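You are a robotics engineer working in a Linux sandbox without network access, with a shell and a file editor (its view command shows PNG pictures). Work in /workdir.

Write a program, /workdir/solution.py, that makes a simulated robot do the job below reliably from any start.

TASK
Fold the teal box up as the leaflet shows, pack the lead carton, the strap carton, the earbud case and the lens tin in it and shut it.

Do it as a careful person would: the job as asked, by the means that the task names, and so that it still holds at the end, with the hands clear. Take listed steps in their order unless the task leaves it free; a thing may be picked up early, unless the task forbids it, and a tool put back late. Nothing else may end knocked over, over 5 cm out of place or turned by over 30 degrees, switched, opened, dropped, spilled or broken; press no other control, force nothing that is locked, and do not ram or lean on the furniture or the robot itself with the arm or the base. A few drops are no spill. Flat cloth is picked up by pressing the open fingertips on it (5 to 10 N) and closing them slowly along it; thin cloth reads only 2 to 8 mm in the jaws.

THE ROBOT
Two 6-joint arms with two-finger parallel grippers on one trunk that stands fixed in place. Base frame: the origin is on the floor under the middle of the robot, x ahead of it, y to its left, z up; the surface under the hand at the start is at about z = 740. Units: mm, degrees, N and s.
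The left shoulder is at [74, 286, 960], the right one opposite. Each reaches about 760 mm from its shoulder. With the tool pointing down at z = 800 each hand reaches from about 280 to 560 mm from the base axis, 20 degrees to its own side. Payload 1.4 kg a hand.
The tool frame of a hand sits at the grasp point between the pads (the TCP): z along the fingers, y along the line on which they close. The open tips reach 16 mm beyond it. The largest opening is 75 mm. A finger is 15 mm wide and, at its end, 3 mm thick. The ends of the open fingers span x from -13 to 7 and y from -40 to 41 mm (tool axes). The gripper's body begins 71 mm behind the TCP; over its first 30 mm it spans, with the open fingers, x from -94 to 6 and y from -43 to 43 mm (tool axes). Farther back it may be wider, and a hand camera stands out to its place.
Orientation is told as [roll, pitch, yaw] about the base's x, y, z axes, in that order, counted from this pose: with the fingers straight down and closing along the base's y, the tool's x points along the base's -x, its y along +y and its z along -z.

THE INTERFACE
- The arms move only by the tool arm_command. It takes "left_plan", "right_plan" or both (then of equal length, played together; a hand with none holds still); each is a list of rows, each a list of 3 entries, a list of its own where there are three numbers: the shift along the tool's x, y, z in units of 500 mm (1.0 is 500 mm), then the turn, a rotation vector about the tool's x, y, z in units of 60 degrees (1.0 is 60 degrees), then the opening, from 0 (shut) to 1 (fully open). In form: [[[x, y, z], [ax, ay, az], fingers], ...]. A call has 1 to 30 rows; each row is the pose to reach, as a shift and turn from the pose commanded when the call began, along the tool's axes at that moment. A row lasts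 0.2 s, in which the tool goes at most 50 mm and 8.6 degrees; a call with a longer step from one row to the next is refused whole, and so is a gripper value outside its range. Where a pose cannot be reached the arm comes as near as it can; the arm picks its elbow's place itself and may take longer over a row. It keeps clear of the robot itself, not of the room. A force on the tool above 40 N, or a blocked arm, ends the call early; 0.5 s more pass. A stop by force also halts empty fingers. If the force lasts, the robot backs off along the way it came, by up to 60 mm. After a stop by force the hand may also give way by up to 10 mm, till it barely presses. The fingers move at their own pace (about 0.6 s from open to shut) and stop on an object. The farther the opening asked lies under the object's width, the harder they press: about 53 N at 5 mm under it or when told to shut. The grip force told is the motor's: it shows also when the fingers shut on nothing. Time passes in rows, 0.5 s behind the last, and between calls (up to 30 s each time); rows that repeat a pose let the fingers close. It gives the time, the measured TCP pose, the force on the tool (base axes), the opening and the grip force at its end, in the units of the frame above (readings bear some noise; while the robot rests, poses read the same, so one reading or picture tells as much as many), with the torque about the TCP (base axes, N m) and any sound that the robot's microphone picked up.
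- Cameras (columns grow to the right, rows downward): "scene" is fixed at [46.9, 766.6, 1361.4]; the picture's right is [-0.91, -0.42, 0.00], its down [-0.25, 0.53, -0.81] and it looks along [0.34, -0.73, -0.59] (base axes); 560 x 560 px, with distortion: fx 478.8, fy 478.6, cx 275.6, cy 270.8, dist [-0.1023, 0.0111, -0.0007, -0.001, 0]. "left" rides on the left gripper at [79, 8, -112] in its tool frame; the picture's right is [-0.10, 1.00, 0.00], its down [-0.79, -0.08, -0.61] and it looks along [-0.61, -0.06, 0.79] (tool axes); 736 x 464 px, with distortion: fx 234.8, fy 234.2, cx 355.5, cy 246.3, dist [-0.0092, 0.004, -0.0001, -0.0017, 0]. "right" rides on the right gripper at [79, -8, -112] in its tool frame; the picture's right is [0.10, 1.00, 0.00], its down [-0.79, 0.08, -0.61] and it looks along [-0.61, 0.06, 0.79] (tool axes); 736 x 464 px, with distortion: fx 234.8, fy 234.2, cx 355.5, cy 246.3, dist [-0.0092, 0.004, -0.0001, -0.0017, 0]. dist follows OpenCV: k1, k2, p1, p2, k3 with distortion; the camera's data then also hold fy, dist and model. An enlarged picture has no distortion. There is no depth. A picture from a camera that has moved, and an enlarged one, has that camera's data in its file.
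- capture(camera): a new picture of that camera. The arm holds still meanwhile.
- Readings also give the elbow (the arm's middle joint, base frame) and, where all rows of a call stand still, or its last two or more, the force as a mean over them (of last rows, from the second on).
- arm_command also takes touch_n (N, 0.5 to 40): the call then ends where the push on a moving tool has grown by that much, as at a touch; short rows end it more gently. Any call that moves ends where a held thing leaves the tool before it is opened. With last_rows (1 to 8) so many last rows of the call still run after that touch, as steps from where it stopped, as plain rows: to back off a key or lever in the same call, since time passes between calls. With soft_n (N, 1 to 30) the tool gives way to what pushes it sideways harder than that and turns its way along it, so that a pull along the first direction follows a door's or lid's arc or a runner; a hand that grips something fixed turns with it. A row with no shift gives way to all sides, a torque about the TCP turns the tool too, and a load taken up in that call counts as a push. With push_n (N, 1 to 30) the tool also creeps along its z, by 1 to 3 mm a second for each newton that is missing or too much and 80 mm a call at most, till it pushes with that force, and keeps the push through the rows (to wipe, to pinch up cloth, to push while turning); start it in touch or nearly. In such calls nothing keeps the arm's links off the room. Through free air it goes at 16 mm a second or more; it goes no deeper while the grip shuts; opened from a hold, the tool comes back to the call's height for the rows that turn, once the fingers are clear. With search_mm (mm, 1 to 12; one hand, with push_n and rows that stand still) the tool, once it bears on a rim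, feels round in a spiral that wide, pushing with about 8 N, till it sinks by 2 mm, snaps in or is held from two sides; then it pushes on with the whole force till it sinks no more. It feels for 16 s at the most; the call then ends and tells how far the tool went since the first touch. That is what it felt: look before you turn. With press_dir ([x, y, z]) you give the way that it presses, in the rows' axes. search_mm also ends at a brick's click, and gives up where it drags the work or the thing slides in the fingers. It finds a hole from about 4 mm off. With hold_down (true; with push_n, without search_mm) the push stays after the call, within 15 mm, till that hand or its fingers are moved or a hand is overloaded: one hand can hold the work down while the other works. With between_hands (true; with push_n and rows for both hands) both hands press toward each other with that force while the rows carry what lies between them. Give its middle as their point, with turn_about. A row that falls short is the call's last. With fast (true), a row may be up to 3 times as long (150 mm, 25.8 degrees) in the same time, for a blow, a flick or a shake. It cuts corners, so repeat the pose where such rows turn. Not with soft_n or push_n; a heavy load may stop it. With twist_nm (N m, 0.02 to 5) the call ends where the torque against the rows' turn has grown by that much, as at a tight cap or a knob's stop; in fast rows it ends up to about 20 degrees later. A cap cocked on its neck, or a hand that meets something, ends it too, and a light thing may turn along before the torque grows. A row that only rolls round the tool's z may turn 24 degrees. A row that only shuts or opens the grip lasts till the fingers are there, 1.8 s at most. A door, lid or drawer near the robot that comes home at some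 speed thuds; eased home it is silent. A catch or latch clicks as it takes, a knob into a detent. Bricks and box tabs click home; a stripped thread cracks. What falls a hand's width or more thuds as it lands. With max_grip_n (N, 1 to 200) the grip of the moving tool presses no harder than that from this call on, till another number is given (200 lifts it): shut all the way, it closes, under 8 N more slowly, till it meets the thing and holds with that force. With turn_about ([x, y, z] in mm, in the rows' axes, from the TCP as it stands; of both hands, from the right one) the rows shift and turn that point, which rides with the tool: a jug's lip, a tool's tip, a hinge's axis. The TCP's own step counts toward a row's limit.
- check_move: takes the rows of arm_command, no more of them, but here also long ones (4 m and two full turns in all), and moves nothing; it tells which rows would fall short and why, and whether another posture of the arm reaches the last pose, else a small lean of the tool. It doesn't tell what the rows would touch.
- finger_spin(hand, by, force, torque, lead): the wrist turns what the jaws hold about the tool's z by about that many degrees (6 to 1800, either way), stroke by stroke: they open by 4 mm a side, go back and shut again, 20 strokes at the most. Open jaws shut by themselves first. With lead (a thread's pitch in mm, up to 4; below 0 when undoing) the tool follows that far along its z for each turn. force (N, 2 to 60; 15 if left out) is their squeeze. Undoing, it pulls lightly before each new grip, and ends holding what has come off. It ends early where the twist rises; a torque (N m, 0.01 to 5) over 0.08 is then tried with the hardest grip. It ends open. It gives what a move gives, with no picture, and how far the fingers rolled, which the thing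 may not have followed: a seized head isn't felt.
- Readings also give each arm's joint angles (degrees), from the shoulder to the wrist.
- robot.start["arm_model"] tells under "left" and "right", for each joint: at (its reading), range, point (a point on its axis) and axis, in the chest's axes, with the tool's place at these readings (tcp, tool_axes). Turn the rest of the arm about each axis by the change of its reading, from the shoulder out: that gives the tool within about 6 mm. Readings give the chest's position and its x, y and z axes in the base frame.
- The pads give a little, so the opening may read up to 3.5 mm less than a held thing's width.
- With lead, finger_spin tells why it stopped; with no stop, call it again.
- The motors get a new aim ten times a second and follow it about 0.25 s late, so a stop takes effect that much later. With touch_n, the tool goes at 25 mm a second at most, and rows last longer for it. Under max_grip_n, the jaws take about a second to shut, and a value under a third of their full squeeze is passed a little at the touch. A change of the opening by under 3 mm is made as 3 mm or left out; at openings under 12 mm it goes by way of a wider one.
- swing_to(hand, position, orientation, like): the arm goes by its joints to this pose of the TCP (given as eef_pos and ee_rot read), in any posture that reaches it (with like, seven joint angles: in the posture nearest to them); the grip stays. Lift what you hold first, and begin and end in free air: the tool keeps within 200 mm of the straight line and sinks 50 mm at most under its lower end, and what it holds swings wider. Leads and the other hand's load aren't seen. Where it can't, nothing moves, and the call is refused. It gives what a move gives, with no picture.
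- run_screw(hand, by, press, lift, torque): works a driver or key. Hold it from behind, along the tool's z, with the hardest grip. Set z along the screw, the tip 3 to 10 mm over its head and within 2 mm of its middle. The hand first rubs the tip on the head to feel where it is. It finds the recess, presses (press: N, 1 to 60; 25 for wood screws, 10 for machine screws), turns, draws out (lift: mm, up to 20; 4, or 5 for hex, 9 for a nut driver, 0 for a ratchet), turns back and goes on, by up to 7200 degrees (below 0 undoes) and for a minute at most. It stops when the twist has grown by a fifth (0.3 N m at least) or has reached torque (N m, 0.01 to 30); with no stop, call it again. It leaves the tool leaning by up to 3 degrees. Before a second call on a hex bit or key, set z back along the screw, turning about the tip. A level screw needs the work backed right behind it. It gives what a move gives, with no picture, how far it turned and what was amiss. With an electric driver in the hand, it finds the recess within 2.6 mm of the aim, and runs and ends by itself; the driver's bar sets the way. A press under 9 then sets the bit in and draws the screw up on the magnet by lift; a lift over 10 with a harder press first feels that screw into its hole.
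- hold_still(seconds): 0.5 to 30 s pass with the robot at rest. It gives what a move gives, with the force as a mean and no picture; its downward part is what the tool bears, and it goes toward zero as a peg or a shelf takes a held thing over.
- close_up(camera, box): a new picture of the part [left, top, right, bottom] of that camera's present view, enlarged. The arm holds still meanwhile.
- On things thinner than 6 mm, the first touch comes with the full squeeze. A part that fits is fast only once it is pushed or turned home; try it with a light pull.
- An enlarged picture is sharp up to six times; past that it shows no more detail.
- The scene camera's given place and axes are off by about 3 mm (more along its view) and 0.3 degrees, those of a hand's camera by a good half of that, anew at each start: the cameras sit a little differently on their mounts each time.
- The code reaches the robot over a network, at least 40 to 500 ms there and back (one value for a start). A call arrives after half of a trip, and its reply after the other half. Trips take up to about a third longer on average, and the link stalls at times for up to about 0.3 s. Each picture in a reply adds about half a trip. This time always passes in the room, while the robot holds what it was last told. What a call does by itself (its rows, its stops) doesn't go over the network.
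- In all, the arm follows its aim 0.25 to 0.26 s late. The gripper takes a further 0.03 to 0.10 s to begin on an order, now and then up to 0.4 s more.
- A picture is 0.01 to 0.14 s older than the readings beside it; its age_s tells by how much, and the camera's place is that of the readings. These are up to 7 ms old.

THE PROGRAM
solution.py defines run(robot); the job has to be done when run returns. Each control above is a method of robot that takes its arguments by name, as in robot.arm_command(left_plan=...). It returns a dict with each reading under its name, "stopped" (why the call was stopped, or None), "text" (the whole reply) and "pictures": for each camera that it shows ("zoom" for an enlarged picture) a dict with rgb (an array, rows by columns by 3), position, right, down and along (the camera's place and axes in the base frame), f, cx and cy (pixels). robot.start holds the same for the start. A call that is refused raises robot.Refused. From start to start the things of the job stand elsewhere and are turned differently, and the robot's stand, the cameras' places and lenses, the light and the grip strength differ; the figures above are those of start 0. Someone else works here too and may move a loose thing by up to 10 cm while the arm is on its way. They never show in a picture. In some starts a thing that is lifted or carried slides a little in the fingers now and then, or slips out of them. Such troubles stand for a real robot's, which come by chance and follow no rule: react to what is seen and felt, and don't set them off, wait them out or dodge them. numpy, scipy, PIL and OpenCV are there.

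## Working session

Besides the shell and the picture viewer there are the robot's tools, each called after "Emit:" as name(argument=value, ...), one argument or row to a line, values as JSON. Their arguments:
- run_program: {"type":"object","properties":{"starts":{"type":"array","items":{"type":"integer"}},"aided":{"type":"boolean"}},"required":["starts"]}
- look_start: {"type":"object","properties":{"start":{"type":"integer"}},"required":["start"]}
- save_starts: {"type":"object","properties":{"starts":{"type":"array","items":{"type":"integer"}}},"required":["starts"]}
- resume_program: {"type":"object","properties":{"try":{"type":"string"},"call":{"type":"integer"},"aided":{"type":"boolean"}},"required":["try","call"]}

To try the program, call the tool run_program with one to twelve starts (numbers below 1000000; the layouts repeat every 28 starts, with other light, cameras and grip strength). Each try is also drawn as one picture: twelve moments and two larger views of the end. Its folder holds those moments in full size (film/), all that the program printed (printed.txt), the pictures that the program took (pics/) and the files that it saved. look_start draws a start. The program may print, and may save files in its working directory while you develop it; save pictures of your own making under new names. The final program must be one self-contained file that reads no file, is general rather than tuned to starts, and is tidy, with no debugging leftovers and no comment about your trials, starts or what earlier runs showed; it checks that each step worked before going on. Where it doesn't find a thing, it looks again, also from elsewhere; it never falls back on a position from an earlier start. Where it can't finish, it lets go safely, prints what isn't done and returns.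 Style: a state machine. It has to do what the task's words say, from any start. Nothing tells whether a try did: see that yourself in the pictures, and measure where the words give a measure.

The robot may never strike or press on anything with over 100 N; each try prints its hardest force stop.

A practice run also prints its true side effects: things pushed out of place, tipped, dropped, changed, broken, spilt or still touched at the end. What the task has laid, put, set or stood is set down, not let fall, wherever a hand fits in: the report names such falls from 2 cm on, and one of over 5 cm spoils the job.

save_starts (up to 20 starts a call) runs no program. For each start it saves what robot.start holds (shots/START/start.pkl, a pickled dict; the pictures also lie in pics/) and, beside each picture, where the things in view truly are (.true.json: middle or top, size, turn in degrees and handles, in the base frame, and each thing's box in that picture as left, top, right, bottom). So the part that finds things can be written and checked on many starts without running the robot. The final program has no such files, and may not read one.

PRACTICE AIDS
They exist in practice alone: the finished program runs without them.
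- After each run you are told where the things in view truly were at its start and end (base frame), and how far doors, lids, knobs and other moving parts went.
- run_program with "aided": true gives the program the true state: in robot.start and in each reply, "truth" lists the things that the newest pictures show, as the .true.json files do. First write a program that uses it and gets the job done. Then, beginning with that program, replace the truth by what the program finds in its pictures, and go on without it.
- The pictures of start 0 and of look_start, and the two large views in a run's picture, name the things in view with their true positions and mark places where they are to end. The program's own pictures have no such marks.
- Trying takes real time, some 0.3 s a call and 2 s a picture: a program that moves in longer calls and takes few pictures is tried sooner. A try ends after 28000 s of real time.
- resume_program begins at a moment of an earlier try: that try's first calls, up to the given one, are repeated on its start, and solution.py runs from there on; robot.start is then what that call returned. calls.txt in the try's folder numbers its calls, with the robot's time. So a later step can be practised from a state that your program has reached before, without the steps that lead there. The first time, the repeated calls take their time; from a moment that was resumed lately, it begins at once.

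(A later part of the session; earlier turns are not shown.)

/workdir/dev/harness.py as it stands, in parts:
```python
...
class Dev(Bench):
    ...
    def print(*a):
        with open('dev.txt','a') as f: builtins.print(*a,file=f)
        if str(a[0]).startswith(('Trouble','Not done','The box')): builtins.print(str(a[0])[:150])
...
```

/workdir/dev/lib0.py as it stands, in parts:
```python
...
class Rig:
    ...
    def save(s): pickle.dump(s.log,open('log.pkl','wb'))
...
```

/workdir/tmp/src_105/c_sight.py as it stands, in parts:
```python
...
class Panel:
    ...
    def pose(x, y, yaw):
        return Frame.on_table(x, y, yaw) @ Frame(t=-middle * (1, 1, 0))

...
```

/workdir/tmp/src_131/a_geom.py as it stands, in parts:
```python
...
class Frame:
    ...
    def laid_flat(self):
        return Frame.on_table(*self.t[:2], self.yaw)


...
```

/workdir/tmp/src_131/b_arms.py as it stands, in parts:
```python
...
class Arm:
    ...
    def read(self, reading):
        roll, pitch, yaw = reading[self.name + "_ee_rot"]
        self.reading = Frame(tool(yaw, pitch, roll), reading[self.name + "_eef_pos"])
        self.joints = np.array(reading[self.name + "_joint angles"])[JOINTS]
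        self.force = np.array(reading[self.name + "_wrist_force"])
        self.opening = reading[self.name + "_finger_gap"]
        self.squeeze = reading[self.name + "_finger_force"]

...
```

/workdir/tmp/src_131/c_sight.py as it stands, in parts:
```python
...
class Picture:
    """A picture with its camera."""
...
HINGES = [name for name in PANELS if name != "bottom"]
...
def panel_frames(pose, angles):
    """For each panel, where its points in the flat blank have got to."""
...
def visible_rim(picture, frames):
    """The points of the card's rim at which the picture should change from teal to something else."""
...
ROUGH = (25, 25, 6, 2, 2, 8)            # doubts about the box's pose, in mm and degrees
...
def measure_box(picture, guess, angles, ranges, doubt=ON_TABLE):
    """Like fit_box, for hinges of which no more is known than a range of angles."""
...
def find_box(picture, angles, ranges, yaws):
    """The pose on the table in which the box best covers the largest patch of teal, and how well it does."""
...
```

```bash
cd /workdir && cat src/d_bench.py; sed -n 1,80p src/h_job.py
```

```text
# ---------------------------------------------------------------- the bench

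KEPT = 0.585            # share of a fold that a crease keeps
SETTING = 6.0           # seconds that it takes to set
CLEAR = 120.0           # height at which the fingertips pass over the walls
GRIND = 0.45            # friction of the card on the table

# Joint angles at which a hand's camera sees the middle of the table, each time from another side.
POSTURES = {
    "left": ((50, 20, 105, 15, 115, 100), (35, 35, 60, 65, 85, 75), (-10, 10, 105, 60, 50, 35),
             (-15, 5, 105, 55, 70, -10), (45, 5, 130, 50, 125, -75)),
    "right": ((55, 25, 95, 30, 115, 20), (10, 5, 125, 15, 60, -15), (10, 20, 100, 30, 55, -40),
              (5, 25, 95, 40, 50, -20), (-5, 20, 125, 70, 40, 35)),
}


def leaning(camera_side, lean=0.0):
    """Fingers down, the camera on the given side, and the hand leaning to that side."""
    return tool(heading(camera_side) - 180, -lean)


def finger(tip, R, side, gap, push=ZERO):
    """The way point that puts the fingertip on the given side of the hand at tip."""
    half = R[:, 1] * np.sign(R[:, 1] @ side) * gap / 2
    return At(tip - half, R, gap, push, half)


def drawn_back(at, length):
    return at._replace(tip=at.tip - at.R[:, 2] * length)


class Bench:
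    """The arms, and what is known of the table, the box and the things."""

    def __init__(self, robot):
        self.arms = Arms(robot)
        self.left, self.right = self.arms.left, self.arms.right
        self.scene = Picture(robot.start["pictures"]["scene"])
        self.edge = None            # x of the table's near edge
        self.box = Frame(t=W * TABLE_Z)
        self.angles = dict.fromkeys(HINGES, 0.0)
        self.back_set = False
        self.pinches = 0            # holds on the front wall since it was last pressed home
        self.things = {}
        self.packed = set()
        self.misses = Counter()     # attempts in a row that have not got a thing or a flap into the hand
        self.turns = Counter()      # attempts to pack each thing

    def panel(self, name, **angles):
        """Where a panel is in the box's frame, with these hinges at other angles."""
        return panel_frames(WORLD, {**self.angles, **angles})[name]

    def in_box(self, at):
        """A way point of the base frame, in the box's frame."""
        return at._replace(tip=self.box.inverse()(at.tip), R=self.box.R.T @ at.R)

    def tip(self, arm):
        return arm.aim_in(self.box).t

    def own_side(self, arm):
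        return V * np.sign(self.box.R[1, 1]) * (1 if arm is self.left else -1)

    def choose(self, arm, plan, options):
        """The first option for which the arm reaches all of the plan's way points."""
        for option in options:
            if arm.reaches(self.box, plan(option)):
                return option
        raise Trouble(f"the {arm.name} hand cannot reach the place")

    # ---- moving

    def move(self, arm, *way, **options):
        self.arms.move(self.box, {arm: way}, **options)

    def wait(self, seconds=SETTING):
        self.arms.call("hold_still", seconds=seconds)

    def drawn_in(self, arm, at):
        """The way point, moved towards the shoulder or away from it as far as the arm needs."""
        home = unit((self.box.inverse()(arm.chain.points[0]) - at.tip) * (1, 1, 0))
        shift = self.choose(arm, lambda shift: [at._replace(tip=at.tip + home * shift)],
                            (0, 15, -15, 30, -30, 45, -45, 60, 80, 100))
        return at._replace(tip=at.tip + home * shift)

    def rise(self, arm, height=CLEAR):
        now = arm.aim_in(self.box)
        if now.t[2] < height - 10:
            self.move(arm, At(push=ZERO), self.drawn_in(arm, At(now.t + W * (height - now.t[2]), now.R)), speed=25)

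    def travel(self, arm, at, height=CLEAR):
        """Up, over and down to a way point."""
        self.rise(arm, height)
        above = at._replace(tip=at.tip + W * max(height - at.tip[2], 0))
        self.arms.swing(self.box, {arm: self.drawn_in(arm, above)})
        self.move(arm, at)

    def park(self, *arms):
        """Take the arms up and away, the higher hand first."""
        for arm in sorted(arms, key=lambda arm: -self.tip(arm)[2]):
            if np.abs(arm.aim - PARKED).max() > 1:
                self.rise(arm)
                self.arms.play({arm: arm.by_joints(PARKED, arm.gap)})
            if arm.astray:
                self.arms.anchor(arm)

    def let_all_go(self):
        """Open both hands where they are, draw them back and park them."""
        for arm in (self.right, self.left):
            arm.start_over()
            now = arm.aim_in(self.box)
            if arm.opening > 25 and arm.squeeze > 10:
                self.attempt(self.move, arm, At(now.t * (1, 1, 0) + W * 8), speed=8)
            if arm.opening > 0.5:
                self.attempt(self.move, arm, *[At(gap=min(OPEN, arm.opening + 22))] * 4, max_grip_n=200)
            now = arm.aim_in(self.box)
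            if now.t[2] < 260:
                self.attempt(self.move, arm, drawn_back(At(now.t + W * 8, now.R), 50), speed=12)
                self.attempt(self.rise, arm, 230)
            self.attempt(self.arms.play, {arm: arm.by_joints(PARKED, arm.gap)})
            self.attempt(self.arms.anchor, arm)

    def attempt(self, action, *arguments, **options):
        try:
            action(*arguments, **options)
        except SETBACKS:
            self.left.start_over()
            self.right.start_over()

    # ---- looking

    def overview(self, middle, reach):
        """An enlarged picture of the scene camera that takes in a part of the table."""
        self.park(self.left, self.right)
        corners = self.scene.project(middle + vec(*reach) * list(product((-1, 1), (-1, 1), (0, 1))))
        low, high = np.maximum(corners.min(0), 0), np.minimum(corners.max(0), self.scene.width)
        half = (high - low).max() / 2
        centre = np.clip((low + high) / 2, half, self.scene.width - half)
        return self.arms.picture("scene", [*(centre - half), *(centre + half)])

    def view_from(self, arm, x, y, lean=15):
        """A picture of that hand, from high over a place on the table."""
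        home = unit((arm.chain.points[0] - vec(x, y, 0)) * (1, 1, 0))
        views = [self.in_box(At(vec(x, y, TABLE_Z + 245) + home * nearer, leaning(home, lean + more), OPEN))
                 for more in (0, 6, 12, 18) for nearer in (0, 30, -30)]
        self.travel(arm, self.choose(arm, lambda at: [at], views))
        return self.arms.picture(arm.name)

    def locate(self, ranges={}):
        """Find the box afresh, the hinges given being anywhere in their ranges; the hands' cameras stand in for the scene's."""
        self.park(self.left, self.right)
        self.scene = self.arms.picture("scene")
        yaws = range(0, 360, 45) if self.edge is None else self.box.yaw + vec(0, -35, 35)
        for arm, place in ((None, None), (self.left, (340, 160)), (self.right, (340, -90))):
            picture = self.view_from(arm, *place) if arm else self.scene
            self.park(self.left, self.right)
            pose, merit = find_box(picture, self.angles, ranges, yaws)
            if merit > 0.4:
                fit = measure_box(picture if arm else self.overview(pose(V * 50), (170, 240, 60)), pose, self.angles, ranges)
                if fit.share > 0.5:
                    self.box = fit.pose.laid_flat()
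                    return fit
        raise Trouble("the box is not to be seen")

    def look(self, arm, ranges={}):
        """Find the box, and the angles of the hinges given, in a picture of that hand."""
        fit = measure_box(self.arms.picture(arm.name), self.box.laid_flat(), self.angles, ranges)
        if not fit.good:
            raise Trouble(f"the {arm.name} hand does not see the box as expected")
        self.box = fit.pose
        self.angles.update({name: fit.angles[name] for name in ranges})

    def examine(self, ranges, views):
        """Find the box, and measure its hinges from one of the views; failing that, the first measure has to do."""
        fits = [self.locate(ranges)]
        for at, arm in [(at, arm) for at in views for arm in (self.right, self.left) if arm.reaches(self.box, [at])][:2]:
            self.travel(arm, at, 150)
            close = measure_box(self.arms.picture(arm.name), self.box, self.angles, ranges)
            self.park(arm)
            if close.good:
                fits.append(close)
                break
        ears = {name: agreed_angle(fits, name, *ranges[name]) for name in ranges if name.endswith("ear")}
        note("ears", *ears.values())
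        self.angles = {**fits[-1].angles, **ears, **(LOCKED if fits[-1].angles["front"] > UPRIGHT else {})}

    def calibrate(self):
        """Find how far the joints and the scene camera are off, from pictures of the flat blank."""
        before, views = self.locate().pose, []
        for k, arm in enumerate((self.left, self.right)):
            for posture in POSTURES[arm.name]:
                self.arms.play({arm: arm.by_joints(vec(*posture), 0.0)})
                fit = measure_box(self.arms.picture(arm.name), self.box, self.angles, {}, ROUGH)
                if fit.matched > 100 and fit.share > 0.7:
                    views.append((k, arm.chain, arm.joints - arm.chain.offsets, arm.tip_in(fit.pose) @ Frame(t=-W * TIP)))
            self.park(arm)
        seen = self.locate().pose
        if apart(before, seen)[0] > 4 or min(sum(view[0] == k for view in views) for k in (0, 1)) < 3:
            raise Trouble("the pictures of the blank do not agree")

        def box_at(shift):
            return Frame.on_table(*(vec(*seen.t[:2], seen.yaw) + shift))

        def misses(values):
            parts = [values / np.r_[[2.0] * 12, 8, 8, 1]]
            for k, chain, joints, tcp in views:
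                reckoned, sighted = chain.forward(joints + values[6 * k:6 * k + 6])[0], box_at(values[12:]) @ tcp
                parts += [reckoned.t - sighted.t, 4 * to_rotvec(reckoned.R @ sighted.R.T)]
            return np.concatenate(parts)

        best = least_squares(misses, np.zeros(15), loss="soft_l1")
        note("calibrated", len(views), best.x, np.sqrt(np.mean(best.fun[15:] ** 2)))
        self.left.chain.offsets, self.right.chain.offsets = best.x[:6], best.x[6:12]
        self.arms.scene_correction = box_at(best.x[12:]) @ seen.inverse() @ self.arms.scene_correction

    # ---- holding and shifting the box

    @staticmethod
    def check_grip(arm, thickness=CARD):
        if not -2.0 < arm.opening - thickness < 3.5 or arm.opening < 1:
            raise Trouble(f"the {arm.name} hand has not got the card between its pads")

    def bear_down(self, arm, at, force):
        """Press with that force where the hand stands; the readings correct the first guess."""
        self.move(arm, *[at._replace(push=-W * push) for push in (0, 0, 1, 2, 3.5, force * 0.8)], speed=3)
        force = force * 0.8 + np.clip(force - arm.force[2], -8, 8)
        self.move(arm, At(push=-W * force, lever=at.lever))
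        return force

    def press_on(self, arm, at, force):
        """Come down on the card along the fingers, and press; returns the force told."""
        self.travel(arm, drawn_back(at, 90), 100)
        self.look(arm)
        self.move(arm, at._replace(tip=at.tip + W * 12))
        return self.bear_down(arm, at, force)

    def hold(self, arm, spot, force, leans=(22, 27, 32, 16, 10)):
        """Hold the box down at a spot with the shut fingers; returns the force told."""
        def way(lean):
            at = At(spot + W * (CARD + 6 * sin(lean)), leaning(self.own_side(arm), lean), 0.0)
            return at, drawn_back(at, 90)

        return self.press_on(arm, way(self.choose(arm, way, leans))[0], force)

    def against(self, arm, way, holder, force, **options):
        """Lead one hand along the way while the holder takes up its push."""
        counter = [At(push=-W * force - 0.5 * at.push * (1, 1, 0)) for at in way]
        self.arms.move(self.box, {arm: way, holder: counter}, **options)

    def slide(self, goal):
        """Slide the flat blank to a place, with the fingertips on its bottom; it does not turn that way."""
        arm, follows = self.left, 0.7       # the share of the hand's way that the card goes along
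        for _ in range(5):
            start, distance = self.box.t, np.linalg.norm(goal - self.box.t)
            if distance < 18:
                return
            shift = self.box.R.T @ unit(goal - start) * min(distance / follows, 130)
            home = unit(self.box.inverse()(arm.chain.points[0]) * (1, 1, 0))

            def way(option):
                nearer, lean, bearing = option
                on = At(V * 25 + home * nearer + W * (CARD + 6 * sin(lean)), leaning(turn(W, bearing) @ home, lean), 0.0)
                return [on._replace(tip=on.tip + step) for step in (ZERO, shift, W * 80, shift + W * 80)]

            on, end = way(self.choose(arm, way, product((0, 40), (15, 25, 5, 33), (0, 30, -30))))[:2]
            down = self.press_on(arm, on, 10)
            self.move(arm, At(push=unit(shift) * GRIND * 10 - W * down), At(end.tip), At(push=-W * down), At(push=ZERO), speed=12)
            self.locate()
            follows = np.clip(np.linalg.norm(self.box.t - start) / np.linalg.norm(shift), 0.5, 1)
        raise Trouble("the blank does not slide to its place")

    def on_the_way(self, at, goal):
        """Way points for a hand that holds the box and brings it to a pose."""
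        count = int(max(vec(*apart(self.box, goal)) / (40, 12))) + 1
        steps = [self.box.inverse() @ between(self.box, goal, share) for share in np.arange(1, count + 1) / count]
        return [At(step(at.tip), step.R @ at.R, push=ZERO) for step in steps]

    def carry(self, arm, goal):
        """Bring the box to a pose over the table, by what the hand has in its grip."""
        held = arm.aim_in(self.box)
        self.move(arm, *self.on_the_way(At(held.t, held.R), goal), speed=12, spin=4)
        self.box = goal
        self.arms.settle(arm)


# -------------------------------------------------------- the state machine

def look_round(bench):
    """Find the box and the table's near edge."""
    bench.calibrate()
    bench.locate()
    table = bench.scene.from_above(Frame.on_table(500, 150, 0), (400, 350))
    covered = table(bench.scene.tints()["wood"] | (bench.scene.teal > 0.25)).mean(0)
    bench.edge = 100 + np.argmax(covered > 0.35)
    note("edge", bench.edge)


AT_FRONT = pointing_at(vec(24, -70, 30), (38, 30, 22), 150)
AT_LID = pointing_at(vec(24, -10, 30), (38, 30, 22), 165)
AT_BOX = pointing_at(vec(10, -40, 30), (30, 22), 200)

# What a state does, how its work is told to be done, the hinges to measure after it and from where,
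# and the states that it builds on.
State = namedtuple("State", "action done ranges views needs", defaults=({}, (), ()))
LID = {"front": (44, 94), "back": (10, 70), "lid": (-6, 34)}
WINGS = ("left wing", "right wing")
TRAY = ["lock the front wall", "raise the back wall"]


def beyond(name, angle):
    return lambda bench: bench.angles[name] > angle


def side_state(name):
    return State(lambda bench: fold_side(bench, name), beyond(name, STANDS),
                 {name: (0, 120), **dict.fromkeys(ears_of(name), (-80, 15))}, from_above(name))


def ear_state(name):
    return State(lambda bench: fold_ear(bench, name), beyond(name, STANDS - 4),
                 {name: EAR, PANELS[name].parent: (56, 104)}, from_above(name))


def wing_state(name):
    return State(lambda bench: fold_wing(bench, name), beyond(name, STANDS), {**LID, name: (-10, 110)}, AT_LID, TRAY)


STATES = {
    "find the box": State(look_round, lambda bench: bench.edge is not None),
    "turn the box round": State(turn_round, lambda bench: not turning(bench), {"right side": (0, 100)}, from_above("right side")),
    "fold the near side wall": side_state("left side"),
    "fold the far side wall": side_state("right side"),
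    "turn the near back ear in": ear_state("left back ear"),
    "turn the far back ear in": ear_state("right back ear"),
    "turn the near front ear in": ear_state("left front ear"),
    "turn the far front ear in": ear_state("right front ear"),
    "fold the front wall": State(raise_front, beyond("front", 27), {"front": (0, 70), "inner": (-10, 70)}, AT_FRONT),
    "lock the front wall": State(lock_front, lambda bench: bench.angles["front"] > UPRIGHT and bench.arms.clicks >= 2,
                                 {"front": (20, 94), "inner": (0, 140)}, AT_FRONT),
    "crease the back wall": State(crease_back, beyond("back", 20), {**LID, "back": (0, 60)}, AT_LID, TRAY[:1]),
    "raise the back wall": State(raise_back, lambda bench: bench.back_set and bench.angles["back"] > 25, LID, AT_LID,
                                 [TRAY[0], "crease the back wall"]),
    "fold the near wing": wing_state("left wing"),
    "fold the far wing": wing_state("right wing"),
    "fold the flap": State(fold_flap, beyond("flap", 38), {**LID, "flap": (-10, 90)}, AT_LID, TRAY),
    "pack the things": State(pack, lambda bench: len(bench.packed) == len(THINGS), LID, AT_LID, TRAY[:1]),
    "shut the lid": State(shut, lambda bench: bench.angles["back"] + bench.angles["lid"] > 174,
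                          {"back": (10, 92), "lid": (-10, 100), "flap": (10, 90), **dict.fromkeys(WINGS, (40, 104))},
                          AT_BOX, TRAY + ["fold the near wing", "fold the far wing", "fold the flap"]),
}
TRIES = 8


def following(bench, name):
    """The first state from this one on that is not done, or else one that it builds on and that has come undone."""
    def first_undone(names):
        return next((other for other in names if not STATES[other].done(bench)), None)

    name = first_undone(list(STATES)[list(STATES).index(name):])
    while name and first_undone(STATES[name].needs):
        name = first_undone(STATES[name].needs)
    return name
```

View /workdir/runs/131_start119/film.png

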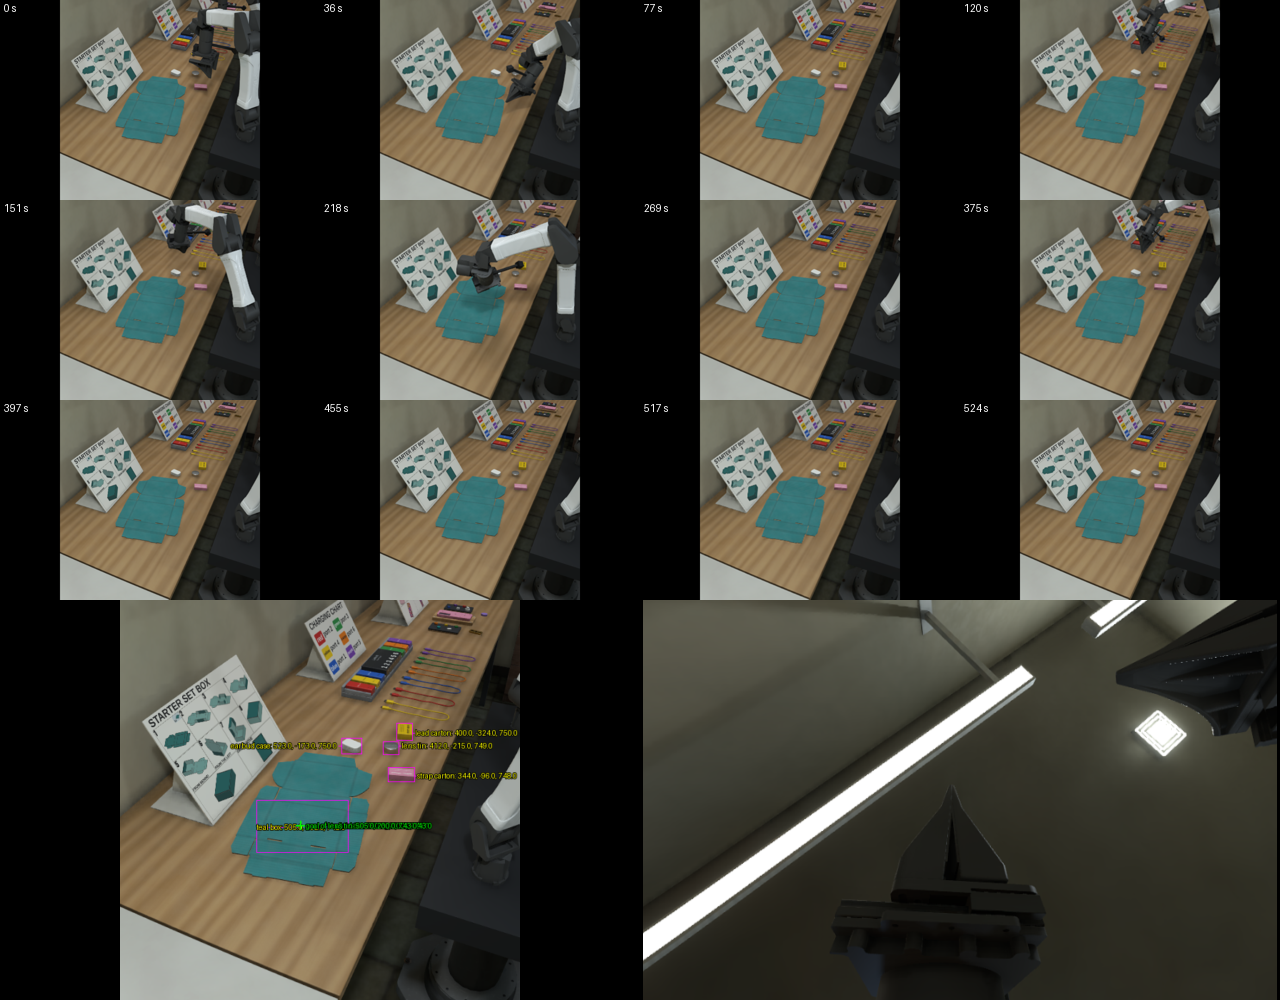

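```bash
cd /workdir && cat src/c_sight.py | sed -n 1,330p; cat dev/load.py; ls runs/131_start119/pics | head -40 | tr '\n' ' '; head -40 runs/131_start119/calls.txt
```

```text
# ----------------------------------------------------------------- pictures

class Picture:
    """A picture with its camera."""

    def __init__(self, data):
        self.rgb = data["rgb"]
        self.height, self.width = self.rgb.shape[:2]
        self.camera = Frame(np.array([data["right"], data["down"], data["along"]]).T, data["position"])
        self.focal = vec(data["f"], data.get("fy", data["f"]))
        self.centre = vec(data["cx"], data["cy"])
        self.dist = np.array(data.get("dist", np.zeros(5)), float)
        smooth = cv2.GaussianBlur(self.rgb.astype(np.float32), (0, 0), 0.6)
        self.teal = (smooth[..., 1:].mean(-1) - smooth[..., 0]) / (smooth.mean(-1) + 12)
        grey = (np.abs(self.teal - 0.04) < 0.19) & (smooth.mean(-1) < 95)
        self.veil = cv2.morphologyEx(grey.astype(np.float32), cv2.MORPH_OPEN, np.ones((5, 5)))     # the grippers

    def project(self, points):
        local = (np.asarray(points, float) - self.camera.t) @ self.camera.R
        depth = np.maximum(local[..., 2], 1.0)
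        x, y = local[..., 0] / depth, local[..., 1] / depth
        k1, k2, p1, p2, k3 = self.dist
        r2 = x * x + y * y
        k = 1 + k1 * r2 + k2 * r2 ** 2 + k3 * r2 ** 3
        bent = np.stack([x * k + 2 * p1 * x * y + p2 * (r2 + 2 * x * x),
                         y * k + p1 * (r2 + 2 * y * y) + 2 * p2 * x * y], -1)
        return np.where((r2 < 4)[..., None], bent * self.focal + self.centre, -1e4)

    def rays(self, pixels):
        K = np.array([[self.focal[0], 0, self.centre[0]], [0, self.focal[1], self.centre[1]], [0, 0, 1]])
        flat = cv2.undistortPoints(np.asarray(pixels, float).reshape(-1, 1, 2), K, self.dist)[:, 0]
        return np.c_[flat, np.ones(len(flat))] @ self.camera.R.T

    def holds(self, pixels, border=3):
        x, y = pixels[..., 0], pixels[..., 1]
        return (x > border) & (x < self.width - border) & (y > border) & (y < self.height - border)

    def tints(self):
        """Masks of the colours that matter, judged against the wood of the table."""
        r, g, b = np.log(cv2.GaussianBlur(self.rgb.astype(np.float32), (0, 0), 0.8) + 2).transpose(2, 0, 1)
        wood = (np.abs(r - g - 0.32) < 0.22) & (np.abs(b - g + 0.45) < 0.25) & (g > 3.8)
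        red, blue, level = (c - np.median(c[wood] if wood.any() else c) for c in (r - g, b - g, g))
        grey, glare = (blue > 0.16) & (np.abs(red + 0.26) < 0.18), level > 0.3
        return {"yellow": (blue < np.where(glare, -0.15, -0.35)) & (np.abs(red + 0.05) < 0.25) & (level > -1.2),
                "pink": (blue > 0.2) & (red > -0.04) & (level > -1.2), "pale": grey & (level > -0.4),
                "robot": (blue > 0.1) & (red > -0.5) & (level <= -0.4), "wood": wood, "glare": glare}

    def from_above(self, plane, reach):
        """A function that maps a mask of the picture on a plane, with a cell for each millimetre."""
        x, y = np.meshgrid(np.arange(-reach[0], reach[0]), np.arange(-reach[1], reach[1]))
        pixels = np.float32(self.project(plane(np.stack([x, y, 0 * x], -1))))
        return lambda mask, outside=0: cv2.remap(np.float32(mask), pixels, None, cv2.INTER_LINEAR, borderValue=outside) > 0.5

    @staticmethod
    def sample(image, pixels):
        return map_coordinates(image, [pixels[..., 1], pixels[..., 0]], order=1, mode="nearest")


def climb(merit, start, steps):
    """A summit of the merit near the start, and its height; the steps are halved three times."""
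    best, height = np.array(start, float), merit(*start)
    for scale in (1, 0.5, 0.25, 0.125):
        risen = True
        while risen:
            risen = False
            for step in np.r_[np.diag(steps), -np.diag(steps)] * scale:
                found = merit(*(best + step))
                if found > height:
                    best, height, risen = best + step, found, True
    return best, height


def hull_of(points):
    return cv2.convexHull(np.float32(points)[:, :2].copy())[:, 0]


def depth_in(points, point):
    """How far a point lies within the hull of the points, seen from above; below 0 outside of it."""
    return cv2.pointPolygonTest(hull_of(points), (float(point[0]), float(point[1])), True)


def filled(shape, *polygons):
    canvas = np.zeros(shape, np.uint8)
    for polygon in polygons:
        cv2.fillPoly(canvas, [np.round(np.clip(polygon, -2000, 2000) * 8).astype(np.int32)], 1, shift=3)
    return canvas > 0


# ------------------------------------------------------------------ the box
# Box frame: u across the blank, v towards the lid, w up from the table; origin under the
# middle of the bottom. Panels are given as they lie in the flat blank.

CARD = 2.7


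class Panel:
    def __init__(self, parent, hinge, outward, outline, creases, holes=()):
        self.parent, self.outward = parent, outward
        self.hinge = vec(*hinge, CARD / 2)
        self.axis = np.cross(outward, W)
        self.outline = np.array(outline, float)
        self.length = ((self.outline - hinge) @ outward[:2]).max()
        rim = np.array(self.rim_of(self.outline, creases, 1)
                       + [point for hole in holes for point in self.rim_of(np.array(hole), (), -1)])
        self.rim, self.normals, self.on_crease = rim[:, :3], rim[:, 3:6], rim[:, 6] > 0
        self.corner = self.outline.min(0) - 2
        self.mask = np.zeros(((self.outline.max(0) - self.corner + 2) * 2).astype(int)[::-1], np.uint8)
        cv2.fillPoly(self.mask, [np.round((np.array(line) - self.corner) * 2).astype(np.int32)
                                 for line in (outline, *holes)], 1)

    @staticmethod
    def rim_of(line, creases, side):
        ends = np.roll(line, -1, 0)
        side = side * np.sign((line[:, 0] * ends[:, 1] - line[:, 1] * ends[:, 0]).sum())
        rim = []
        for index, (a, b) in enumerate(zip(line, ends)):
            size = np.linalg.norm(b - a)
            along = (b - a) / size
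            rim += [(*(a + along * s), CARD / 2, side * along[1], -side * along[0], 0, index in creases)
                    for s in np.arange(2.5, size - 2.5, 4.0)]
        return rim

    def covers(self, points):
        cell = np.round((points[..., :2] - self.corner) * 2).astype(int)
        return self.mask[np.clip(cell[..., 1], 0, self.mask.shape[0] - 1),
                         np.clip(cell[..., 0], 0, self.mask.shape[1] - 1)] > 0


def blank_panels():
    def both(half):
        return half + [(-u, v) for u, v in half[::-1]]

    slots = [[(s * 34.7, -73.5), (s * 71.3, -73.5), (s * 71.3, -69), (s * 34.7, -69)] for s in (-1, 1)]
    panels = {
        "bottom": Panel(None, (0, 0), V, both([(96.6, -76.7), (96.6, 76.6)]), (0, 1, 2, 3), slots),
        "front": Panel("bottom", (0, -76.7), -V, both([(97, -76.7), (97, -129.7)]), (1, 3)),
        "top": Panel("front", (0, -129.7), -V, both([(93.2, -129.7), (93.2, -136.3)]), (1, 3)),
        "inner": Panel("top", (0, -136.3), -V, both([(93, -136.3), (90.3, -187.5), (70, -187.5), (68, -190.5),
                                                    (37, -190.5), (35.5, -187.5)]), (11,)),
        "back": Panel("bottom", (0, 76.6), V, both([(96, 76.6), (96, 129.7)]), (1, 3)),
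        "lid": Panel("back", (0, 129.7), V, both([(92.3, 129.7), (92.3, 272.6)]), (0, 1, 2, 3)),
        "flap": Panel("lid", (0, 272.6), V, both([(86.5, 272.6), (75, 314.5)]), (3,)),
    }
    wing = [(92.3, 135), (98, 136.5), (108.5, 141), (118.5, 151), (127.5, 165), (136.3, 183), (136.3, 245.7),
            (92.3, 263)]
    ear = [(98.7, 73.3), (146.7, 73.3), (146.7, 114), (136.8, 132.6), (98.7, 132.6)]
    for s, side in ((-1, "left"), (1, "right")):
        panels[f"{side} side"] = Panel("bottom", (s * 96.6, 0), s * U, [
            (s * 96.6, -73.3), (s * 148.5, -73.3), (s * 148.5, 73.3), (s * 96.6, 73.3)], (0, 2, 3))
        panels[f"{side} wing"] = Panel("lid", (s * 92.3, 210), s * U, [(s * u, v) for u, v in wing], (7,))
        for e, end in ((-1, "front"), (1, "back")):
            panels[f"{side} {end} ear"] = Panel(f"{side} side", (s * 122, e * 73.3), e * V,
                                                [(s * u, e * v) for u, v in ear], (0,))
    return panels


PANELS = blank_panels()
HINGES = [name for name in PANELS if name != "bottom"]
LOCKED = {"front": 90, "top": 83, "inner": 97, "left side": 90, "right side": 90, "left front ear": 90, "right front ear": 90}
UPRIGHT = 74.0          # a front wall that stands so steeply by itself is held by its tabs
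RIM_PANEL = np.concatenate([[k] * len(p.rim) for k, p in enumerate(PANELS.values())])
RIM_CREASE = np.concatenate([p.on_crease for p in PANELS.values()])


def panel_frames(pose, angles):
    """For each panel, where its points in the flat blank have got to."""
    frames = {"bottom": pose}
    for name in HINGES:
        panel = PANELS[name]
        frames[name] = frames[panel.parent] @ Frame.about(panel.hinge, turn(panel.axis, angles[name]))
    return frames


def card_in_the_way(frames, eye, points):
    """Per panel and point: where the ray from the eye meets the panel, 1 being the point itself."""
    hits = np.full((len(PANELS), len(points)), np.inf)
    for k, (name, panel) in enumerate(PANELS.items()):
        back = frames[name].inverse()
        start = back(eye)
        ray = back(points) - start
        share = (CARD / 2 - start[2]) / np.where(np.abs(ray[:, 2]) < 1e-6, 1e-6, ray[:, 2])
        met = (share > 0) & (share < 50)
        met[met] = panel.covers(start + share[met, None] * ray[met])
        hits[k, met] = share[met]
    return hits


Rim = namedtuple("Rim", "points pixels across panel")


def visible_rim(picture, frames):
    """The points of the card's rim at which the picture should change from teal to something else."""
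    eye = picture.camera.t
    points, normals, faces = [], [], []
    for name, panel in PANELS.items():
        frame = frames[name]
        face = frame.R[:, 2] * np.sign((eye - frame(panel.hinge)) @ frame.R[:, 2])
        points.append(frame(panel.rim) + face * CARD / 2)
        normals.append(panel.normals @ frame.R.T)
        faces.append(np.tile(face, (len(panel.rim), 1)))
    points, normals, faces = map(np.concatenate, (points, normals, faces))
    sight = eye - points
    distance = np.linalg.norm(sight, axis=1)
    sight /= distance[:, None]
    pixels = picture.project(points)
    tangent = picture.project(points + np.cross(faces, normals)) - pixels
    across = tangent[:, ::-1] * (1, -1) / (np.linalg.norm(tangent, axis=1)[:, None] + 1e-9)
    facing, cut = (faces * sight).sum(1), (normals * sight).sum(1)
    edge_on = ~RIM_CREASE & (facing <= 0.1) & (cut > 0.5)       # nothing shows there but the brown cut
    outwards = np.where(edge_on[:, None], -faces, normals)
    stretch = ((picture.project(points + outwards) - pixels) * across).sum(1)
    across *= np.sign(stretch)[:, None]
    scale = picture.focal[0] / distance
    step = outwards * np.clip(1.6 / (np.abs(stretch) + 1e-6), 1.2, 12)[:, None]
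    beyond = points + step - faces * CARD * np.where(edge_on, 1.0, 0.5)[:, None]
    hits = card_in_the_way(frames, eye, np.r_[points - normals - faces * CARD / 2, beyond, (points - step)[edge_on]])
    hits[RIM_PANEL, np.arange(len(points))] = np.inf
    hidden, behind, backing = np.split(hits.min(0), [len(points), 2 * len(points)])
    shows_cut = ~RIM_CREASE & (cut * CARD * scale > 1.2) & (behind > 1.01)
    seen = picture.holds(pixels) & (hidden > 0.995)
    shows_face = facing > np.where(RIM_CREASE, 0.01, 0.1)
    shows_face[edge_on] = np.isfinite(backing)
    own = seen & shows_face & (np.isinf(behind) | shows_cut)
    other = seen & shows_cut & np.isfinite(behind) & (cut * CARD * scale > 2.5)
    far_side = points[other] - faces[other] * CARD
    return Rim(np.r_[points[own], far_side], np.r_[pixels[own], picture.project(far_side)],
               np.r_[across[own], -across[other]], np.r_[RIM_PANEL[own], RIM_PANEL[other]])


def find_edges(picture, rim, reach):
    """For each rim point, the offset in pixels to the nearest place where the teal ends, or nan."""
    offsets = np.arange(-reach - 3, reach + 4.01, 0.5)
    pixels = rim.pixels[:, None] + rim.across[:, None] * offsets[:, None]
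    profile = picture.sample(picture.teal, pixels)
    drop = profile[:, 4:-8] - profile[:, 8:-4]
    before, at, after = drop[:, :-2], drop[:, 1:-1], drop[:, 2:]
    veiled = picture.sample(picture.veil, pixels[:, 13:-1]) > 0.5
    edge = (at >= before) & (at > after) & (at > 0.15) & (profile[:, 3:-11] > 0.25) & ~veiled
    places = offsets[7:-7]
    nearest = np.where(edge, np.abs(places), np.inf).argmin(1)
    pick = np.arange(len(nearest)), nearest
    curve = np.minimum(before[pick] - 2 * at[pick] + after[pick], -1e-6)
    return np.where(edge[pick], places[nearest] + 0.25 * (before[pick] - after[pick]) / curve, np.nan)


def unveiled(picture, rim):
    """Which rim points are not behind the robot."""
    inside, outside = rim.pixels - 2 * rim.across, rim.pixels + 3 * rim.across
    return (np.abs(picture.sample(picture.teal, inside) - 0.07) > 0.2) & (picture.sample(picture.veil, outside) < 0.5)


def moved_by(name):
    """Which panels turn with a hinge."""
    def below(panel):
        return panel is not None and (panel == name or below(PANELS[panel].parent))
    return np.array([below(panel) for panel in PANELS])


MOVED_BY = {name: moved_by(name) for name in HINGES}
ROUGH = (25, 25, 6, 2, 2, 8)            # doubts about the box's pose, in mm and degrees
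ON_TABLE = (15, 15, 2, 0.7, 0.7, 6)


class Fit(namedtuple("Fit", "picture pose angles matched share")):
    """The box as a picture shows it, with the number and the share of rim points that bear it out."""

    @property
    def good(self):
        return self.matched >= 40 and self.share >= np.interp(self.matched, (80, 120), (0.5, 0.38))


def fit_box(picture, guess, doubt, pose, angles, loose, ignore, reaches):
    """Fit the box's pose, within some doubt of a guess, and the loose hinges' angles to the edges in a picture."""
    angles, first = dict(angles), dict(angles)
    ignored = np.any([MOVED_BY[name] for name in ignore] + [np.zeros(len(PANELS), bool)], 0)
    for reach in reaches:
        for _ in range(2):
            frames = panel_frames(pose, angles)
            rim = visible_rim(picture, frames)
            rim = Rim(*(part[~ignored[rim.panel]] for part in rim))
            offsets = find_edges(picture, rim, reach)
            found = ~np.isnan(offsets)
            if found.sum() < 12:
                return Fit(picture, pose, angles, 0, 0.0)
            points, pixels, across, panel = (part[found] for part in rim)
            offsets, middle = offsets[found], points.mean(0)
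            motions = [np.tile(axis, (len(points), 1)) for axis in np.eye(3)]
            motions += [np.cross(axis, points - middle) * np.radians(1) for axis in np.eye(3)]
            for name in loose:
                frame, own = frames[name], PANELS[name]
                motions.append(np.cross(frame.R @ own.axis, points - frame(own.hinge))
                               * np.radians(1) * MOVED_BY[name][panel, None])
            J = np.array([((picture.project(points + 0.1 * m) - pixels) * across).sum(1) * 10 for m in motions]).T
            prior = (reach / np.r_[doubt, np.full(len(loose), 4.0)]) ** 2
            gone = np.r_[middle - guess(pose.inverse()(middle)), to_rotvec(pose.R @ guess.R.T),
                         [angles[name] - first[name] for name in loose]]
            step = np.zeros(len(prior))
            for _ in range(3):
                weight = 1 / (1 + ((offsets - J @ step) / (reach / 4)) ** 2)
                step = np.linalg.solve(J.T @ (J * weight[:, None]) + np.diag(prior),
                                       J.T @ (weight * offsets) - prior * gone)
            pose = Frame(t=step[:3]) @ Frame.about(middle, from_rotvec(step[3:6])) @ pose
            for name, change in zip(loose, step[6:]):
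                angles[name] += change
    matched = int((np.abs(offsets) < 1.2).sum())
    return Fit(picture, pose, angles, matched, matched / max(matched, unveiled(picture, rim).sum(), 1))


def spot_checks(picture):
    """Points on rays through a coarse grid of pixels, and how much it counts that card lies on each."""
    pixels = np.stack(np.meshgrid(np.arange(4, picture.width, 8), np.arange(4, picture.height, 8)), -1).reshape(-1, 2)
    weights = np.where(picture.sample(picture.teal, pixels) > 0.25, 0.5, -0.25 * (1 - picture.sample(picture.veil, pixels)))
    return picture.camera.t + picture.rays(pixels) * 100, weights


def agreement(picture, spots, pose, angles, reach):
    """Points of the card's rim and area that the picture confirms, less those that it refutes."""
    frames = panel_frames(pose, angles)
    rim = visible_rim(picture, frames)
    closeness = np.nan_to_num(1 - (find_edges(picture, rim, reach) / (reach + 1)) ** 2)
    covered = np.isfinite(card_in_the_way(frames, picture.camera.t, spots[0])).any(0)
    crowd = (np.exp(-cdist(rim.pixels, rim.pixels, "sqeuclidean") / 12) * (rim.across @ rim.across.T > 0.5)).sum(1)
    return 1.4 * (closeness - 0.5 * ((closeness == 0) & unveiled(picture, rim))) @ (1 / np.maximum(crowd, 1)) + spots[1] @ covered


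def springy(angles):
    """The hinges of panels that neither lie on the table nor are held by the locked front wall."""
    def raised(name):
        return name != "bottom" and (abs(angles[name]) > 5 or raised(PANELS[name].parent))

import glob,pickle,json,sys
for f in sorted(glob.glob('/workdir/src/[a-y]_*.py')): exec(compile(open(f).read(),f,'exec'))
STATE=None
exec(compile(open('/workdir/dev/harness.py').read(),'harness','exec'))
def state(tr,n):
    d=undump(pickle.load(open(glob.glob(f'/workdir/runs/{tr:03d}_*/state_{n}.pkl')[0],'rb')))
    G=Bench.__new__(Bench); G.__dict__.update(d); return G
000_left.json 000_left.png 000_right.json 000_right.png 000_scene.json 000_scene.png 006_scene.json 006_scene.png 007_zoom.json 007_zoom.png 010_left.json 010_left.png 012_left.json 012_left.png 015_left.json 015_left.png 017_left.json 017_left.png 020_left.json 020_left.png 026_right.json 026_right.png 028_right.json 028_right.png 031_right.json 031_right.png 033_right.json 033_right.png 036_right.json 036_right.png 040_scene.json 040_scene.png 041_zoom.json 041_zoom.png 046_scene.json 046_scene.png 047_zoom.json 047_zoom.png 048_scene.json 048_scene.png 1 5.9 s arm_command
2 12.5 s arm_command
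3 13.8 s arm_command
4 13.9 s capture
5 14.4 s close_up
6 20.0 s arm_command
7 20.1 s capture
8 23.5 s arm_command
9 23.6 s capture
10 27.0 s arm_command
11 27.2 s capture
12 29.5 s arm_command
13 29.6 s capture
14 35.8 s arm_command
15 35.9 s capture
16 43.0 s arm_command
17 44.8 s arm_command
18 50.1 s arm_command
19 50.2 s capture
20 53.5 s arm_command
21 53.7 s capture
22 56.0 s arm_command
23 56.1 s capture
24 58.3 s arm_command
25 58.5 s capture
26 62.6 s arm_command
27 62.7 s capture
28 69.8 s arm_command
29 71.4 s arm_command
30 71.5 s capture
31 72.1 s close_up
32 73.5 s arm_command
33 74.3 s swing_to
34 75.3 s arm_command
35 76.1 s swing_to
36 76.2 s capture
37 76.8 s close_up
38 77.3 s capture
39 77.9 s close_up
40 83.4 s arm_command
```

```bash
cd /workdir && sed -n 330,400p src/c_sight.py; cat > dev/t86.py <<'EOF'
exec(open('/workdir/dev/load.py').read())
from PIL import Image
def note(*a): pass
def pic(run,start,n):
    f=glob.glob(f'/workdir/runs/{run:03d}_start{start}/pics/{n:03d}_*.png')[0]
    d=json.load(open(f[:-4]+'.json')); d['rgb']=np.array(Image.open(f).convert('RGB')); return Picture(d),f
if __name__=='__main__':
    run,start=int(sys.argv[1]),int(sys.argv[2])
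    ang=dict.fromkeys(HINGES,0.0)
    P,_=pic(run,start,6); pose,merit=find_box(P,ang,{},range(0,360,45)); print(pose.t,pose.yaw,merit)
    P,_=pic(run,start,7); fit=measure_box(P,pose,ang,{}); print(fit.pose.t,fit.pose.yaw,fit.matched,fit.share); box=fit.pose.laid_flat()
    for n in (10,12,15,17,20,26,28,31,33,36):
        P,f=pic(run,start,n); fit=measure_box(P,box,ang,{},ROUGH); print(f[-14:],fit.pose.t.round(),round(fit.pose.yaw,1),fit.matched,round(fit.share,2))
    P,_=pic(run,start,40); pose,merit=find_box(P,ang,{},range(0,360,45)); print(pose.t,pose.yaw,merit)
    P,_=pic(run,start,41); fit=measure_box(P,pose,ang,{}); print(fit.pose.t,fit.pose.yaw,fit.matched,fit.share)
EOF
python3 dev/t86.py 131 119
```

```text
    return [name for name in HINGES if raised(name) and not (angles["front"] > UPRIGHT and name in LOCKED)]


def measure_box(picture, guess, angles, ranges, doubt=ON_TABLE):
    """Like fit_box, for hinges of which no more is known than a range of angles."""
    loose = [name for name in springy(angles) if name not in ranges]
    pose = fit_box(picture, guess, doubt, guess, angles, [], ranges, (24, 16)).pose
    _, pose, angles, *_ = fit_box(picture, guess, doubt, pose, angles, loose, ranges, (12, 8, 5, 3))
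    expected, spots = dict(angles), spot_checks(picture)

    def merit(pose, angles, reach):
        return agreement(picture, spots, pose, angles, reach) - 0.05 * sum(abs(angles[name] - expected[name]) for name in ranges)

    def best(names, step, reach):
        grid = product(*(np.arange(ranges[name][0], ranges[name][1] + 1, step) for name in names))
        return max(({**angles, **dict(zip(names, values))} for values in grid), key=lambda trial: merit(pose, trial, reach))

    for first, second in zip(ranges, list(ranges)[1:]):
        if MOVED_BY[first][list(PANELS).index(second)]:
            angles = fit_box(picture, guess, doubt, pose, best((first, second), 5.0, 6), [first, second], [], (6, 4)).angles
    rough = angles
    for name in ranges:
        angles = best((name,), 2.0, 3)
    fits = [fit_box(picture, guess, doubt, pose, start, loose + list(ranges), [], (5, 4, 3, 2))
            for start in ([angles] if angles == rough else [angles, rough])]
    return max(fits, key=lambda fit: merit(fit.pose, fit.angles, 2))


def agreed_angle(fits, name, low, high):
    """The angle of a hinge that several pictures bear out best; one alone may show its panel edge-on."""
    angles = np.arange(low, high + 1, 2.0)
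    merits = [[agreement(fit.picture, spots, fit.pose, {**fit.angles, name: angle}, 3) for angle in angles]
              for fit in fits for spots in [spot_checks(fit.picture)]]
    return angles[np.sum(merits, 0).argmax()]


def card_outlines(angles):
    return [frame(np.insert(PANELS[name].outline, 2, CARD / 2, 1)) for name, frame in panel_frames(WORLD, angles).items()]


def find_box(picture, angles, ranges, yaws):
    """The pose on the table in which the box best covers the largest patch of teal, and how well it does."""
    teal = cv2.morphologyEx(np.uint8(picture.teal > 0.25), cv2.MORPH_OPEN, np.ones((3, 3)))
    count, labels, stats, _ = cv2.connectedComponentsWithStats(cv2.dilate(teal, np.ones((5, 5))))
    if count < 2:
        return None, 0.0
    teal = ((labels == 1 + stats[1:, 4].argmax()) & (teal > 0))[::2, ::2]
    loose = [name for name in ("front", "back", "lid") if name in ranges]
    limits = np.reshape([ranges[name] for name in loose], (-1, 2)).T
    breaks = np.cumsum([len(panel.outline) for panel in PANELS.values()])[:-1]

    @cache
    def corners(*values):
        return np.concatenate(card_outlines({**angles, **dict(zip(loose, np.clip(values, *limits)))}))

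    def likeness(x, y, yaw, *values):
        shown = filled(teal.shape, *np.split(picture.project(Frame.on_table(x, y, yaw)(corners(*values))) / 2, breaks))
        return (shown & teal).sum() / (shown | teal).sum()

    def summit(yaw, values):
        middle = (corners(*values).min(0) + corners(*values).max(0)) / 2
        x, y, _ = picture.camera.t + ray * (TABLE_Z + middle[2] - picture.camera.t[2]) / ray[2] - turn(W, yaw) @ middle
        return climb(likeness, (x, y, yaw, *values), [12, 12, 8] + [12] * len(loose))

    ray = picture.rays(np.argwhere(teal).mean(0)[::-1] * 2)[0]
    guesses = {tuple(angles[name] for name in loose), *map(tuple, limits)}
    place, merit = max((summit(*start) for start in product(yaws, guesses)), key=lambda top: top[1])
    return Frame.on_table(*place[:3]), merit


[499.3 191.6 740. ] -169.00000000000003 0.9769372693726938
[495.1 200.5 746.5] -168.75216389645726 466 0.9490835030549898
s/010_left.png [500. 186. 742.] -167.2 402 0.94
s/012_left.png [504. 190. 743.] -167.4 410 0.98
s/015_left.png [508. 203. 746.] -167.6 334 0.99
s/017_left.png [509. 206. 744.] -167.5 423 0.99
s/020_left.png [505. 197. 750.] -167.9 451 1.0
/026_right.png [487. 230. 762.] -165.7 389 0.89
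/028_right.png [498. 228. 757.] -164.0 126 0.36
/031_right.png [503. 209. 771.] -165.7 389 0.99
/033_right.png [506. 219. 761.] -165.8 165 0.47
/036_right.png [542. 209. 746.] -170.5 115 0.3
[499.2 191.5 740. ] -169.00000000000003 0.9761758376882878
[495.1 200.5 746.5] -168.75194934718064 465 0.9470468431771895
```

```bash
cd /workdir && cat > dev/t87.py <<'EOF'
__name__='x'
exec(open('/workdir/dev/t86.py').read())
run,start=131,119
ang=dict.fromkeys(HINGES,0.0)
P,_=pic(run,start,6); pose,merit=find_box(P,ang,{},range(0,360,45))
P,_=pic(run,start,7); box=measure_box(P,pose,ang,{}).pose.laid_flat()
o=Image.new('RGB',(736*2,464*2))
for k,n in enumerate((26,28,33,36)):
    P,f=pic(run,start,n); fit=measure_box(P,box,ang,{},ROUGH)
    im=P.rgb.copy()
    for pose,c in ((box,(255,0,0)),(fit.pose,(255,255,0))):
        for p in visible_rim(P,panel_frames(pose,ang)).pixels: cv2.circle(im,tuple(int(v) for v in p),1,c,-1)
    o.paste(Image.fromarray(im),(736*(k%2),464*(k//2)))
o.save('/workdir/tmp/a.png')
EOF
python3 dev/t87.py
```

```text
(no output)
```

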